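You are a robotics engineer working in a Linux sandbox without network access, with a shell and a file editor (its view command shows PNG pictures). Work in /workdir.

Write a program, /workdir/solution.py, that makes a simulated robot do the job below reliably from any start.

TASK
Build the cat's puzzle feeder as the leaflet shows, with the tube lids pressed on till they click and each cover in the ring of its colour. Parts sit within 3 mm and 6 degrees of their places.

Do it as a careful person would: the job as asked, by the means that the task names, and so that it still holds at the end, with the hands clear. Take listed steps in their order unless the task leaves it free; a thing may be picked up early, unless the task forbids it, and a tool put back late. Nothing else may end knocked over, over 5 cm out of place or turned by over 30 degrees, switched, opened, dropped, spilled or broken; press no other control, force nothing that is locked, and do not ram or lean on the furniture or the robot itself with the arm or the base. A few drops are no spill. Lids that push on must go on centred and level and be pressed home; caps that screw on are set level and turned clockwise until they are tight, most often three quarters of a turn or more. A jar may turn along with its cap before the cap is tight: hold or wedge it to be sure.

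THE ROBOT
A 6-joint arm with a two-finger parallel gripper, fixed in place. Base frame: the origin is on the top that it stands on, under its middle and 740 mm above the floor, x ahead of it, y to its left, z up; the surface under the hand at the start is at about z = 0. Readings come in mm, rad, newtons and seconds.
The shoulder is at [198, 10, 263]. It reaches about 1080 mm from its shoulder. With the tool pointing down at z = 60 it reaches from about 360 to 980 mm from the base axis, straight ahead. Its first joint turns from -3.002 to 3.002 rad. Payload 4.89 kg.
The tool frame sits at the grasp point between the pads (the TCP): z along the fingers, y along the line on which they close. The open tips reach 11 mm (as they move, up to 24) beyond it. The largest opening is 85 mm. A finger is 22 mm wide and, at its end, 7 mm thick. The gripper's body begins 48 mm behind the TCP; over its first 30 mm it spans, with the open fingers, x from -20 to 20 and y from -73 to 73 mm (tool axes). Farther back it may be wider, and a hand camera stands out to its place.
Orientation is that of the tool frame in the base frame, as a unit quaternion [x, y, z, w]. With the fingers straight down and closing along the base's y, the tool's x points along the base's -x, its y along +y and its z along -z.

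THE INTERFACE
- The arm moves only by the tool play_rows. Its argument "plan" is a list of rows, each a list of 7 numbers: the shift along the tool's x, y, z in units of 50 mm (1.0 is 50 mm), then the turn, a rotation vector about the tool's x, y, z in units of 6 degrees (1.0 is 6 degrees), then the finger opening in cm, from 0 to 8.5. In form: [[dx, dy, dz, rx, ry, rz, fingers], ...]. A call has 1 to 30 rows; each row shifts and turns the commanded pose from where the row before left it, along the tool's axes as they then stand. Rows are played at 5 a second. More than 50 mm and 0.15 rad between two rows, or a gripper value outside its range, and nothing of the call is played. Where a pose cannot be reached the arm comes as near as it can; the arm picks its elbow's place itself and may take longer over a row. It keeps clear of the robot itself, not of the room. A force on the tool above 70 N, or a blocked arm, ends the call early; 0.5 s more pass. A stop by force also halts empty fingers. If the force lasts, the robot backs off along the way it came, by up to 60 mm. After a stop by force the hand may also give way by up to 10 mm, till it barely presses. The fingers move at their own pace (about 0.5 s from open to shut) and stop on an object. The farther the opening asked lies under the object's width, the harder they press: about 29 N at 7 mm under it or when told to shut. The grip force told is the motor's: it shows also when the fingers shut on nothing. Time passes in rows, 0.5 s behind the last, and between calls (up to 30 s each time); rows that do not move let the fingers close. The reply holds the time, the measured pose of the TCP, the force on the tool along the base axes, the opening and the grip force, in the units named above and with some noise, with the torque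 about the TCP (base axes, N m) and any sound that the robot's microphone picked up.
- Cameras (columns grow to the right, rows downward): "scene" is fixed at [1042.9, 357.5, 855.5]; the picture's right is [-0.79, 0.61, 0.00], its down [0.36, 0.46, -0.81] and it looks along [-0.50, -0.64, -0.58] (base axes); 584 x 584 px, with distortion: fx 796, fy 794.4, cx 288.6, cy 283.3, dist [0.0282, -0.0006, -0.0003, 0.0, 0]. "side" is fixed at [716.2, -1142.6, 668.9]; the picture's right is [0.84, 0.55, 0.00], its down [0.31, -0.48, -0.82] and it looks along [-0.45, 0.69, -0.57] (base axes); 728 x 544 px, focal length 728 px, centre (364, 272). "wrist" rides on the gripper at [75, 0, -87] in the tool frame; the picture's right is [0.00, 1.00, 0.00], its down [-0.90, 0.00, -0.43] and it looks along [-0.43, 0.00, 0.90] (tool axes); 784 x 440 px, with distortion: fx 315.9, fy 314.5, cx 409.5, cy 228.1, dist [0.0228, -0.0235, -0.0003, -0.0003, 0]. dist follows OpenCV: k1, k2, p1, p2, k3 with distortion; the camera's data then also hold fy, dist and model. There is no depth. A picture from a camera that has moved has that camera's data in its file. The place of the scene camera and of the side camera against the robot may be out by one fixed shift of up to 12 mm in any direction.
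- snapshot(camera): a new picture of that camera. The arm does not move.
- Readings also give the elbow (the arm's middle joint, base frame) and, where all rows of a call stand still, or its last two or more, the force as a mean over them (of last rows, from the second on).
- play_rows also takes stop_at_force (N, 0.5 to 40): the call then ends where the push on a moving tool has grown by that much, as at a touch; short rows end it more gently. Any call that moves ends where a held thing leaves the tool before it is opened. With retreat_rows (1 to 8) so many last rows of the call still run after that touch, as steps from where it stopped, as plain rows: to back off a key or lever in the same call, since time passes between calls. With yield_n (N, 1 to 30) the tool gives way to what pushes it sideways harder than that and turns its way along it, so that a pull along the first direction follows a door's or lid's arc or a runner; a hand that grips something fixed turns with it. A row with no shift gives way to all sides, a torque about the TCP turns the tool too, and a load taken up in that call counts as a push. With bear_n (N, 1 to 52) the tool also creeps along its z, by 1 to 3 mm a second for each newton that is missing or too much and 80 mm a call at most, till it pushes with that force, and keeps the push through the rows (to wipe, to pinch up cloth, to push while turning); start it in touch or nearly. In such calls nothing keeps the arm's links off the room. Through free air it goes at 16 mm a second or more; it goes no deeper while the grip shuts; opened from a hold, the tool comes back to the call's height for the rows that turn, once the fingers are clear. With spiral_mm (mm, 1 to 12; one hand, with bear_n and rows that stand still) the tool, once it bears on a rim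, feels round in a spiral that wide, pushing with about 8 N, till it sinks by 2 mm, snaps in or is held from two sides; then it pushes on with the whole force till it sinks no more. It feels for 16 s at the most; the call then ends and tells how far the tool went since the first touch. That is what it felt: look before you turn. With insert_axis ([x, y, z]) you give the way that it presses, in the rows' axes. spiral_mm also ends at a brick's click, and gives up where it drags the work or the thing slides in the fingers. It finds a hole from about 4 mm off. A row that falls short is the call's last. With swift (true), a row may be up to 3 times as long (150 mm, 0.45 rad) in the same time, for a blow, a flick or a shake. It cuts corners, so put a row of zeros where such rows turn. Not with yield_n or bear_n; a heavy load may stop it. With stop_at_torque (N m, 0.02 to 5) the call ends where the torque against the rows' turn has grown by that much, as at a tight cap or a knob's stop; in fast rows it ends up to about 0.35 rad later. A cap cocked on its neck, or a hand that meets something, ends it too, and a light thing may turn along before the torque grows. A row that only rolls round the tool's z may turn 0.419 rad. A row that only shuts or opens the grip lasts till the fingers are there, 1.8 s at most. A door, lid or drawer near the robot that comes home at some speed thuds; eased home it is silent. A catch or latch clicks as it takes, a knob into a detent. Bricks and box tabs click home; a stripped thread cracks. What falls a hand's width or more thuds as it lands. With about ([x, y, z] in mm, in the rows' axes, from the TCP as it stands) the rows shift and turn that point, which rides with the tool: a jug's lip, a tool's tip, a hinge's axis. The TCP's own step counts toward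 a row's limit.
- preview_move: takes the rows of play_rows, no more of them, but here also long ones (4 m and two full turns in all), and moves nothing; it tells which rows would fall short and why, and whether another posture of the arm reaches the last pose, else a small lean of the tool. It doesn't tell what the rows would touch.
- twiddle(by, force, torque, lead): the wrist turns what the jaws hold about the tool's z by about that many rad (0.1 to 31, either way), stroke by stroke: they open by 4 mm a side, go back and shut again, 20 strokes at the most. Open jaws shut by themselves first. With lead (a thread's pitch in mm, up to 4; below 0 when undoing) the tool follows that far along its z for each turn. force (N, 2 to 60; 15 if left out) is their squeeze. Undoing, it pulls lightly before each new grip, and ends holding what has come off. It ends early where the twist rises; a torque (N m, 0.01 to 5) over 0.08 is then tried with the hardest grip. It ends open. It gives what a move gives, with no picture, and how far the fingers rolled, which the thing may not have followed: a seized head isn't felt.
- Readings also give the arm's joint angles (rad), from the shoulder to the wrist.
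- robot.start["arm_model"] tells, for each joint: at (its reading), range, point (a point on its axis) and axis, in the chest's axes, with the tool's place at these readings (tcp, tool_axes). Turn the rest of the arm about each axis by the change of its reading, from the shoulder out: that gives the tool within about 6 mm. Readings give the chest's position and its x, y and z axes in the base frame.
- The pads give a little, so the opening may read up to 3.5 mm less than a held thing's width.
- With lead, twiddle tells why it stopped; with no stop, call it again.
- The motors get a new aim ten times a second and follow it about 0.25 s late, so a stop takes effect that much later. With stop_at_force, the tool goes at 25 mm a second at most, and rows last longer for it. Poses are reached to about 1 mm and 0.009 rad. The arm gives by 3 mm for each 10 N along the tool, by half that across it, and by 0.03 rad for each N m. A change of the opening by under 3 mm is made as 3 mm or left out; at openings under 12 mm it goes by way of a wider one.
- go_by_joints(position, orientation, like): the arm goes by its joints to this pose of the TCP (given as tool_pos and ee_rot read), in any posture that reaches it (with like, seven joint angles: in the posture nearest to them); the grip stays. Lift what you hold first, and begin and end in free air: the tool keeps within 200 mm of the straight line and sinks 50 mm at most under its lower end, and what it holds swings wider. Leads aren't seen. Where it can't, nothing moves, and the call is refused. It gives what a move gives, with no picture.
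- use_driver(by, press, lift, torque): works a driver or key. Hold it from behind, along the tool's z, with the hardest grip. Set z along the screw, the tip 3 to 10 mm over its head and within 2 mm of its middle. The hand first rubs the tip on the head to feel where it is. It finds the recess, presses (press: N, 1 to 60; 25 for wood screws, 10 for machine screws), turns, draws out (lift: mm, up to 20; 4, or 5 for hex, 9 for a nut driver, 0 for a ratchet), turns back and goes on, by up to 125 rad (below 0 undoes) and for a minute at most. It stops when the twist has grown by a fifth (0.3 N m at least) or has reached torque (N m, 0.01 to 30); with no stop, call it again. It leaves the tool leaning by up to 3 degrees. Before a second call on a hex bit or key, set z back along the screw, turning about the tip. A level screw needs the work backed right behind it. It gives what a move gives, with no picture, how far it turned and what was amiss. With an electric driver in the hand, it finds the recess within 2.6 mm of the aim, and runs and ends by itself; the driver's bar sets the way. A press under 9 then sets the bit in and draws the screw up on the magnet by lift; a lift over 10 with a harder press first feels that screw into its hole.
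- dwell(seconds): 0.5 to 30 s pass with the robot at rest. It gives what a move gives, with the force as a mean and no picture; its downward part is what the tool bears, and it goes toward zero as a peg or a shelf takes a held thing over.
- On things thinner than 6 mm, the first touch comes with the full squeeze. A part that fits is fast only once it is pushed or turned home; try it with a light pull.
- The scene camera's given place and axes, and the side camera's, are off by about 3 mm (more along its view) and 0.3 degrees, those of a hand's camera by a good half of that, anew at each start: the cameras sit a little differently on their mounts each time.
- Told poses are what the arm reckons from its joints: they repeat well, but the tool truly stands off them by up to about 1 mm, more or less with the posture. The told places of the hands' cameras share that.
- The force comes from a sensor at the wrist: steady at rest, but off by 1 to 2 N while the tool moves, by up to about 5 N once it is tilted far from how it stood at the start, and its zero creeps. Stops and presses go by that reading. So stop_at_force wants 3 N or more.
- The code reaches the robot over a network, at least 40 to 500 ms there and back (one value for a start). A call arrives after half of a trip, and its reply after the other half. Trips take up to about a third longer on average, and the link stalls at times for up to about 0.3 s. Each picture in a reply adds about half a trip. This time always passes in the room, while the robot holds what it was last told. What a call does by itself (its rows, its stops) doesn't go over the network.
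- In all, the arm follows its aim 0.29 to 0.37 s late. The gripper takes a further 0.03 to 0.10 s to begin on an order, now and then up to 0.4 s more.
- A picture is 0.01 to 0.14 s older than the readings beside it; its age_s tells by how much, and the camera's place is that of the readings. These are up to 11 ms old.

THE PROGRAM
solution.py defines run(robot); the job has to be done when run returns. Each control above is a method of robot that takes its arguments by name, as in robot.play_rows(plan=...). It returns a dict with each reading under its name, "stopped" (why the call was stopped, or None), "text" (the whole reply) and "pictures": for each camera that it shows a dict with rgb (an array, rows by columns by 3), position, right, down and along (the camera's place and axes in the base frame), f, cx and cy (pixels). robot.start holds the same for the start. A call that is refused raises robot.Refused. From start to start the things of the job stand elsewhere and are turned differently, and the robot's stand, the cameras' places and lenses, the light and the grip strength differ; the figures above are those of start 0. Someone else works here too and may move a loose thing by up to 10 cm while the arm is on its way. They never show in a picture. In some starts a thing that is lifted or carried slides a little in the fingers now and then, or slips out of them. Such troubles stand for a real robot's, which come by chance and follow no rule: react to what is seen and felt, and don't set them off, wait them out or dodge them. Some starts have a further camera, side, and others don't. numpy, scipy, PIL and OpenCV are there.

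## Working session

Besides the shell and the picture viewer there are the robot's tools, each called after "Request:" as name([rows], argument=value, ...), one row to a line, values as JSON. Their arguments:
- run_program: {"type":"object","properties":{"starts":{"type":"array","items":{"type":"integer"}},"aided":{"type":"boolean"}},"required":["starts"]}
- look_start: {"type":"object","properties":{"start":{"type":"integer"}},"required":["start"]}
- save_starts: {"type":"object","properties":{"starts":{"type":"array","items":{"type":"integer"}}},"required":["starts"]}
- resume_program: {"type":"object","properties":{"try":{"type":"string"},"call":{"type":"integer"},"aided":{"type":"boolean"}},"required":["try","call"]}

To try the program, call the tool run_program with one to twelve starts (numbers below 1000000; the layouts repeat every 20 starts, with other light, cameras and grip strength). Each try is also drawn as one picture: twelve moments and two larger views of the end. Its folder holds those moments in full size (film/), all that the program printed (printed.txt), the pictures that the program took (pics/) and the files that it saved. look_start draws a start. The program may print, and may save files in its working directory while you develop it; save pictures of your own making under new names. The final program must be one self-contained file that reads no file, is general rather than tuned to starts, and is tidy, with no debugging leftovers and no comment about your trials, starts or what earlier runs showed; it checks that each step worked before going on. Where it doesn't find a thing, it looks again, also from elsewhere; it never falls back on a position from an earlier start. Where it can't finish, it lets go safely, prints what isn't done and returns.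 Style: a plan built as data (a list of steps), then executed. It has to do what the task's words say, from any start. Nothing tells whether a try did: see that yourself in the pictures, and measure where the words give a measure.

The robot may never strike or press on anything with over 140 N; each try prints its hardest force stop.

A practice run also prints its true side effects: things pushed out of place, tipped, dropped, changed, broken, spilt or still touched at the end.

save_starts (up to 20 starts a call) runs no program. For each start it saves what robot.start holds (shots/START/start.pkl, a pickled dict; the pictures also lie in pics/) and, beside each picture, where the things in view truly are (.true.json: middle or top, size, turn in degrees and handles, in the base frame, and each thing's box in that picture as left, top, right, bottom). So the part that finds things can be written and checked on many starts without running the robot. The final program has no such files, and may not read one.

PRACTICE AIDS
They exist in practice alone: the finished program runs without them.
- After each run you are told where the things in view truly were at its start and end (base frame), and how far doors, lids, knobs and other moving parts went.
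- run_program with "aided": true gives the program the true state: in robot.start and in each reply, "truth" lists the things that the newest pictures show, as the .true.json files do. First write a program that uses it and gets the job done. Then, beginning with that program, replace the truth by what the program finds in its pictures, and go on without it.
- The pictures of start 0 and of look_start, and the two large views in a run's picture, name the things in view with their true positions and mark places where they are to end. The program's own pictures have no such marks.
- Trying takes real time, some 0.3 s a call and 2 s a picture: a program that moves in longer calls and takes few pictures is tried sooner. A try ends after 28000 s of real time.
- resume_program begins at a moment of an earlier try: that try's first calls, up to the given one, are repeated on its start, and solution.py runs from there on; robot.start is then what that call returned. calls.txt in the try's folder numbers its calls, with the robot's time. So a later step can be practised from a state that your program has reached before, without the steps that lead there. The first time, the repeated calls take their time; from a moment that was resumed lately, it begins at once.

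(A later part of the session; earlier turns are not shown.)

View /workdir/tmp/ends_a.png

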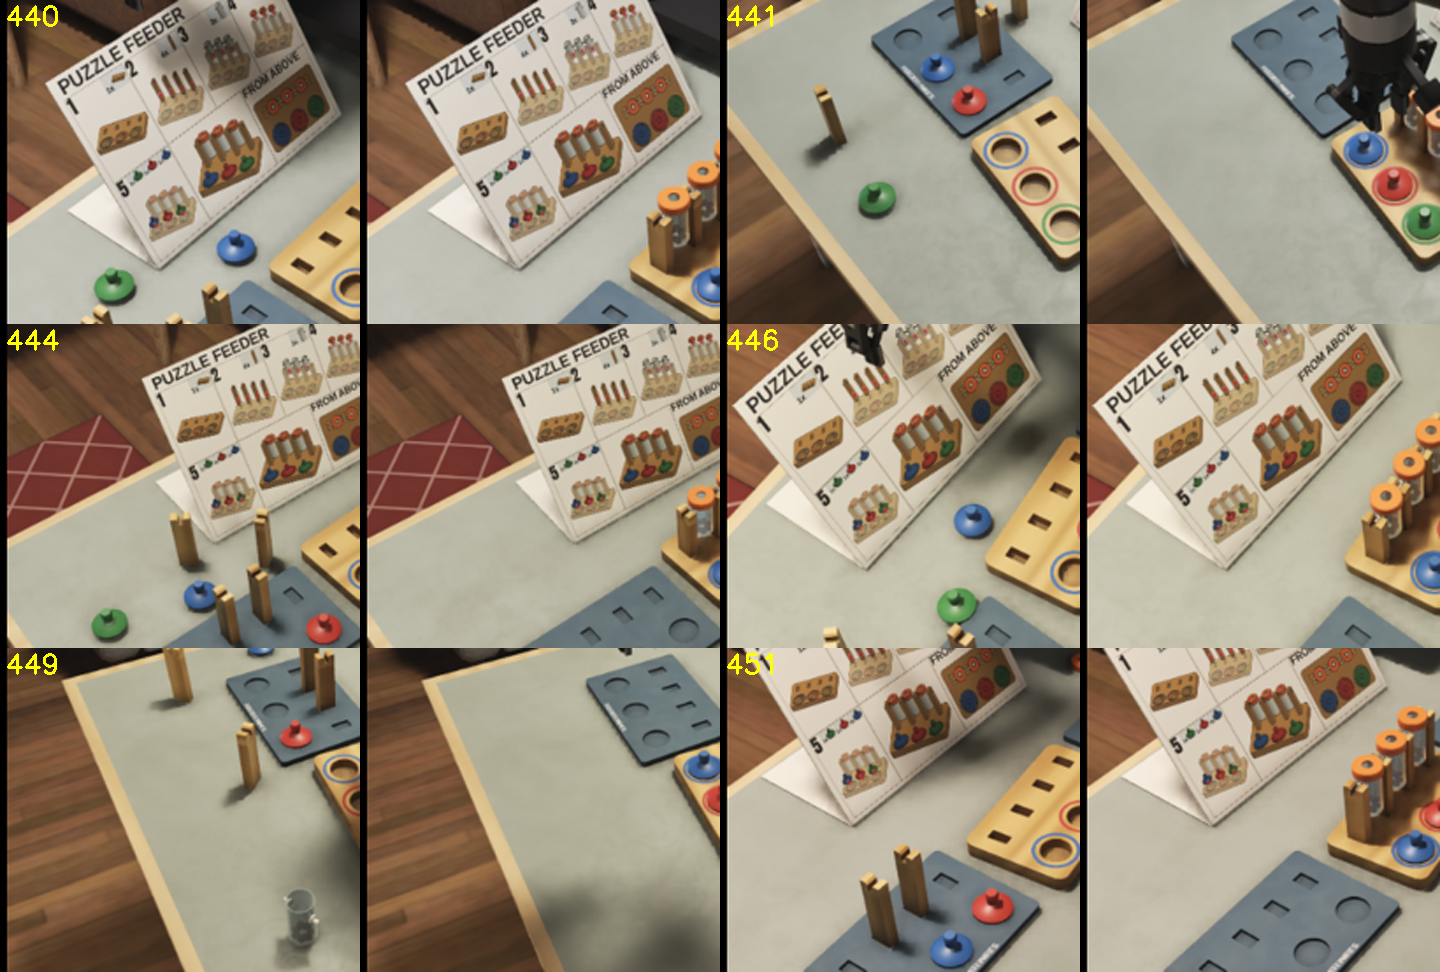

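View /workdir/tmp/ends_b.png

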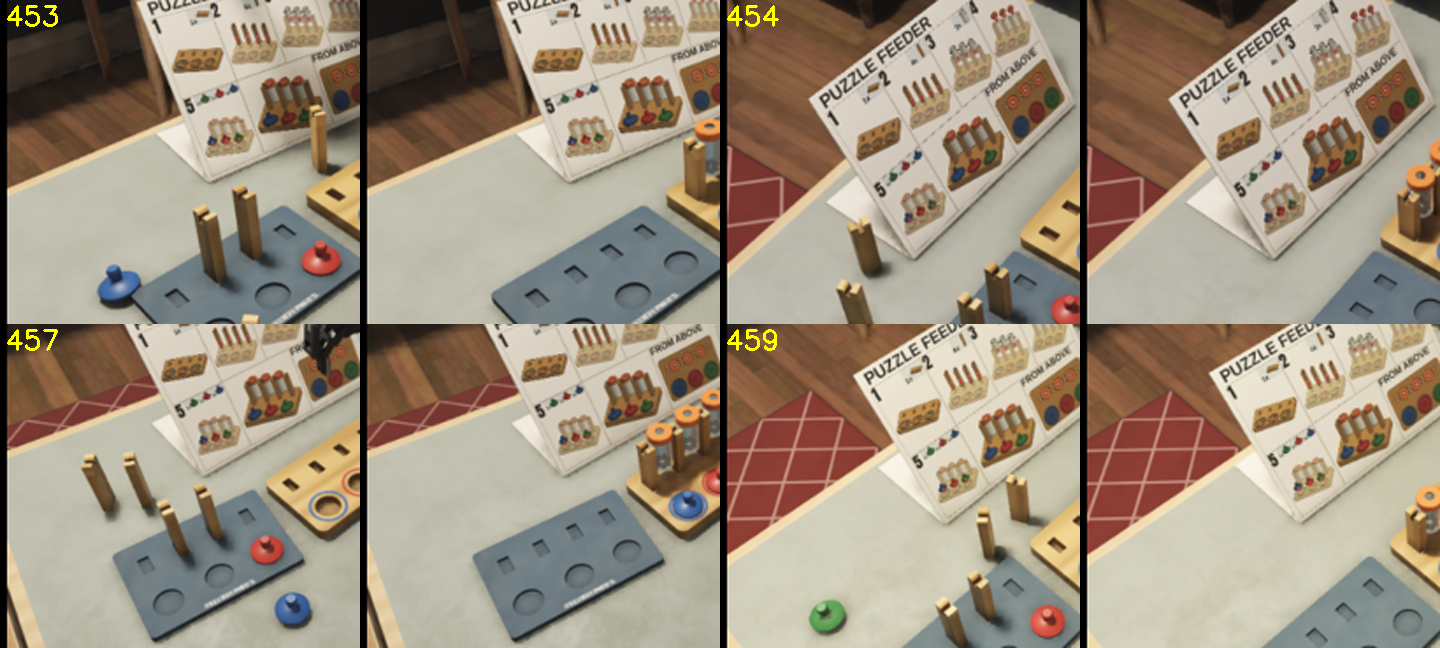

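```bash
cd /workdir; timeout 100 python3 - <<'E'
import glob,cv2,numpy as np
rows=[]
for s in (440,441,444,446,449,451,453,454,457,459):
    f=sorted(glob.glob(f'runs/038_start{s}/film/*.png'))
    b=cv2.imread(f[-1]); h,w=b.shape[:2]
    x=int(w*0.5)
    print(s,b.shape)
    hsv=cv2.cvtColor(b,cv2.COLOR_BGR2HSV)
    m=((hsv[...,0]>100)&(hsv[...,0]<125)&(hsv[...,1]>140)&(hsv[...,2]>110)).astype(np.uint8)
    m[:int(h*.3)]=0
    n,l,st,c=cv2.connectedComponentsWithStats(m)
    i=1+np.argmax(st[1:,4]); cx,cy=c[i]
    t=cv2.getRectSubPix(b,(200,200),(float(cx+25),float(cy-10)))
    t=cv2.resize(t,(400,400),interpolation=cv2.INTER_CUBIC); cv2.putText(t,str(s),(5,25),0,.9,(0,255,255),2); rows.append(t)
rows+= [np.zeros_like(rows[0])]*2
cv2.imwrite('tmp/ends_c.png',np.vstack([np.hstack(rows[i:i+4]) for i in (0,4,8)]))
E
sed -n 1825,1875p solution.py; sed -n 1975,1995p solution.py
```

```text
440 (400, 640, 3)
441 (400, 640, 3)
444 (400, 640, 3)
446 (400, 640, 3)
449 (400, 640, 3)
451 (400, 640, 3)
453 (400, 640, 3)
454 (400, 640, 3)
457 (400, 640, 3)
459 (400, 640, 3)
        paths = []
        for yaw in ([0, 180] if aside[0] > 1 else [180, 0]) + [90, 270]:
            low_side = rim_ @ turn(Z, yaw)
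            paths.append([low_side @ shift(x, 0, z) @ turn(Y, angle) @ inverse(low_side) @ lifted
                          for x, z, angle in HOOK])
        paths = [path for path in paths if space.room_at(path).min() > 0] or [[shift(z=4) @ lifted]]
        path = paths[attempt % len(paths)]
        home = shift(*-base[:2, :2] @ np.clip(aside, (-2.5, -0.5), (2.5, 0.5))) @ tool
        arm.line(shift(z=6) @ path[0], 6)
        arm.follow(path + [shift(z=3) @ home, home], stop_at_force=3.5)
        if arm.clicked or arm.tool[2, 3] - tool[2, 3] < 2.7:
            return True
        arm.rise(14, 3)
        return False

    def insert(self, step):
        """Brings the held part over its seat and lowers it in."""
        arm, load = self.arm, self.arm.load
        seat = seating(self.bench, load, self.seat_of(step), crosswise=step.shape is LID)
        spin = inverse(self.seat_of(step)) @ seat
        above, near = shift(z=max(CARRY - seat[2, 3], 50)), shift(z=step.shape.entry + 12)
        self.bench.go(above @ seat @ inverse(load.hold))
        tool = self.aim_at(step, spin)
        arm.line(above @ tool)
        arm.clicked = False
        put_in, attempts = (self.hook_on, 4) if step.shape is LID else (self.feel_in, len(HOPS))
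        for attempt in range(attempts):
            if arm.line(near @ tool, 5, **({} if attempt else {"stop_at_force": 5})):
                break
            tool = self.aim_at(step, spin)
            if put_in(step, tool, attempt):
                return
        arm.line(above @ tool, 12)
        load.doubtful = True
        raise Trouble(f"{step.name} does not go in", seat[:3, 3])

    def push(self, line, force, depth):
        """Presses down till a click, a force or a depth under the line's pose, and eases off.

        Returns whether it came to the click or the force.
        """
        arm, start, felt = self.arm, self.arm.aim, np.zeros(3)
        while not arm.clicked and felt[2] < force and np.linalg.norm(felt[:2]) < 5 + felt[2] / 20:
            if line[2, 3] - arm.tool[2, 3] > depth or distance(start, arm.aim) > 20 + force / 4:
                break
            arm.sink(line, 1.6)
            felt = np.array(arm.reading["ft_force"])
        arm.line(pose((*line[:2, 3], arm.tool[2, 3]), line[:3, :3]))
        return arm.clicked or felt[2] >= force

    def press_lid(self, lid):
                return part
        load = self.fetch(step)
        self.insert(step)
        self.release(load)
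        return load.thing

    def do(self, step):
        self.arm.clicked = False
        part = self.put(step)
        home = step.shape is not LID or self.arm.clicked or self.press_lid(part)
        clicked = step.shape is LID and self.arm.clicked
        self.settle(step, part)
        if not ((self.inspect(step, part) or clicked) and home):
            raise Trouble(f"{step.name} does not sit right", part.middle)
        self.accept(step, part)

    def look_into(self, point):
        """Gets the hand clear and brings what is known about a place up to date."""
        arm, bench = self.arm, self.bench
        if not arm.load and (arm.reading["finger_force"] > 3 or arm.width > arm.opening + 2):
            arm.fingers(arm.width + 8)
```

View /workdir/tmp/ends_c.png

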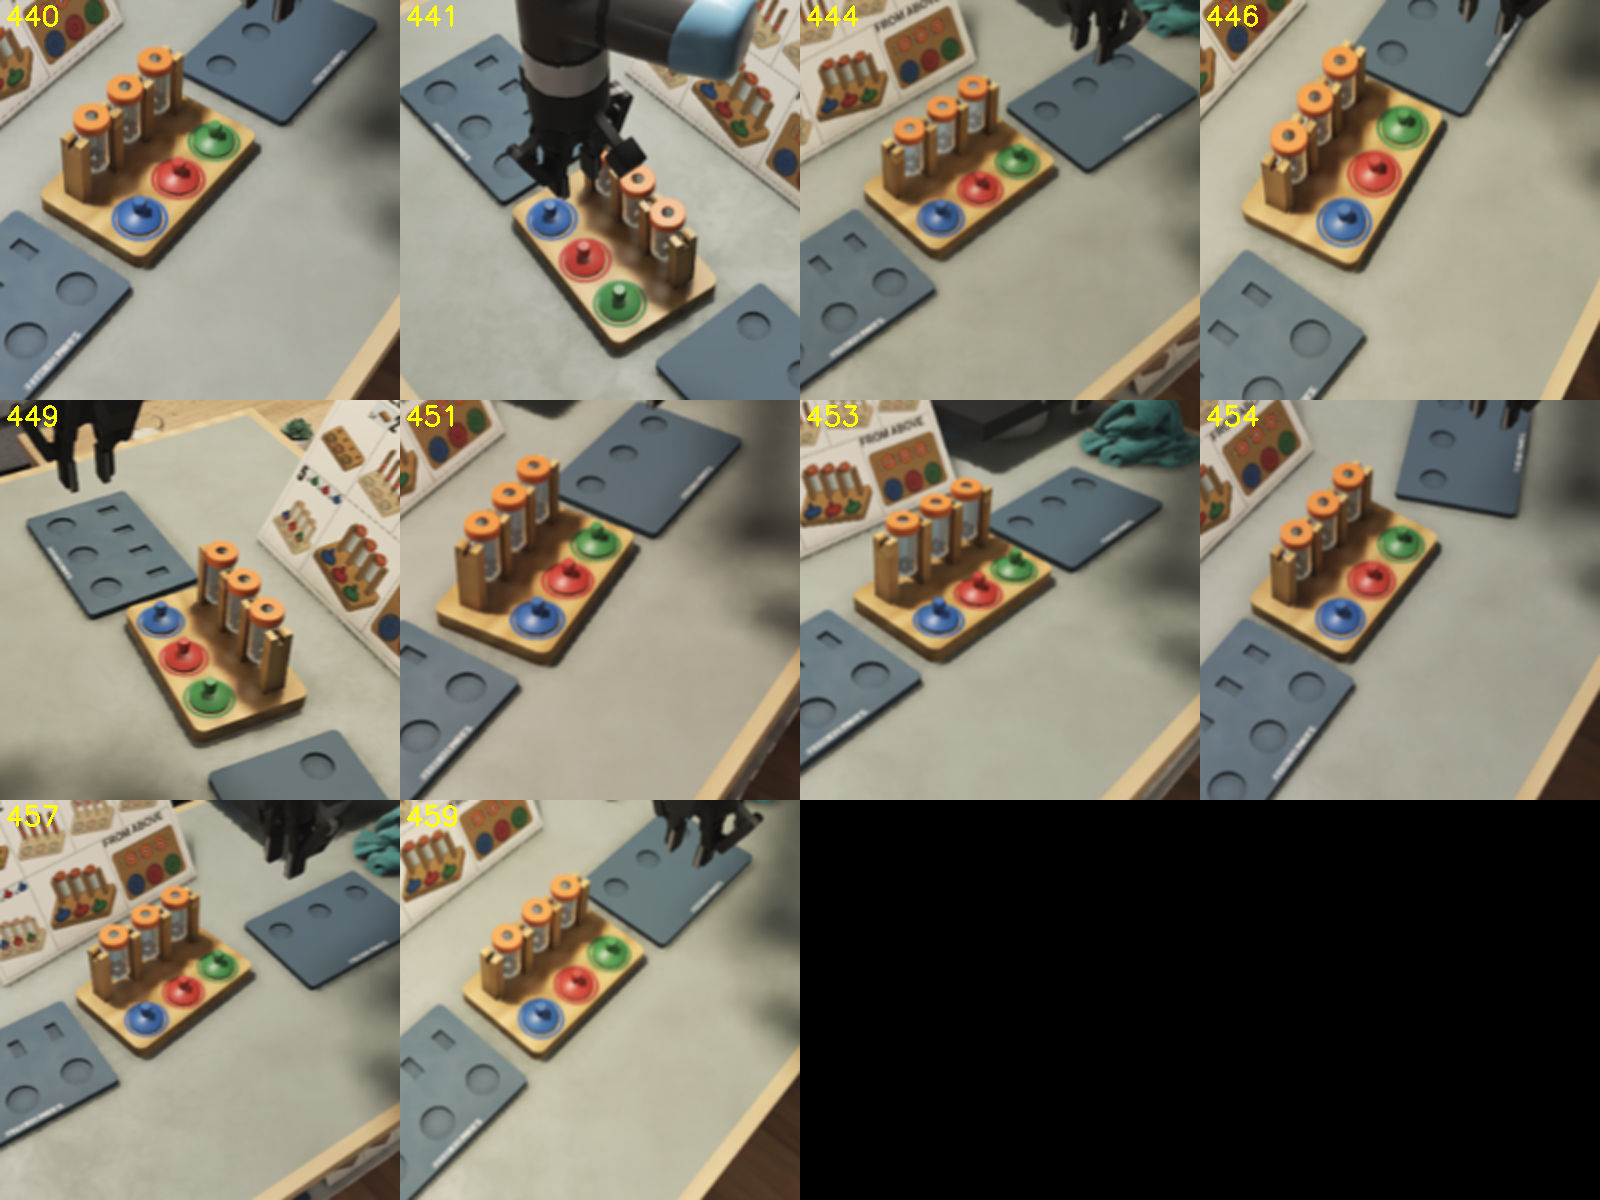

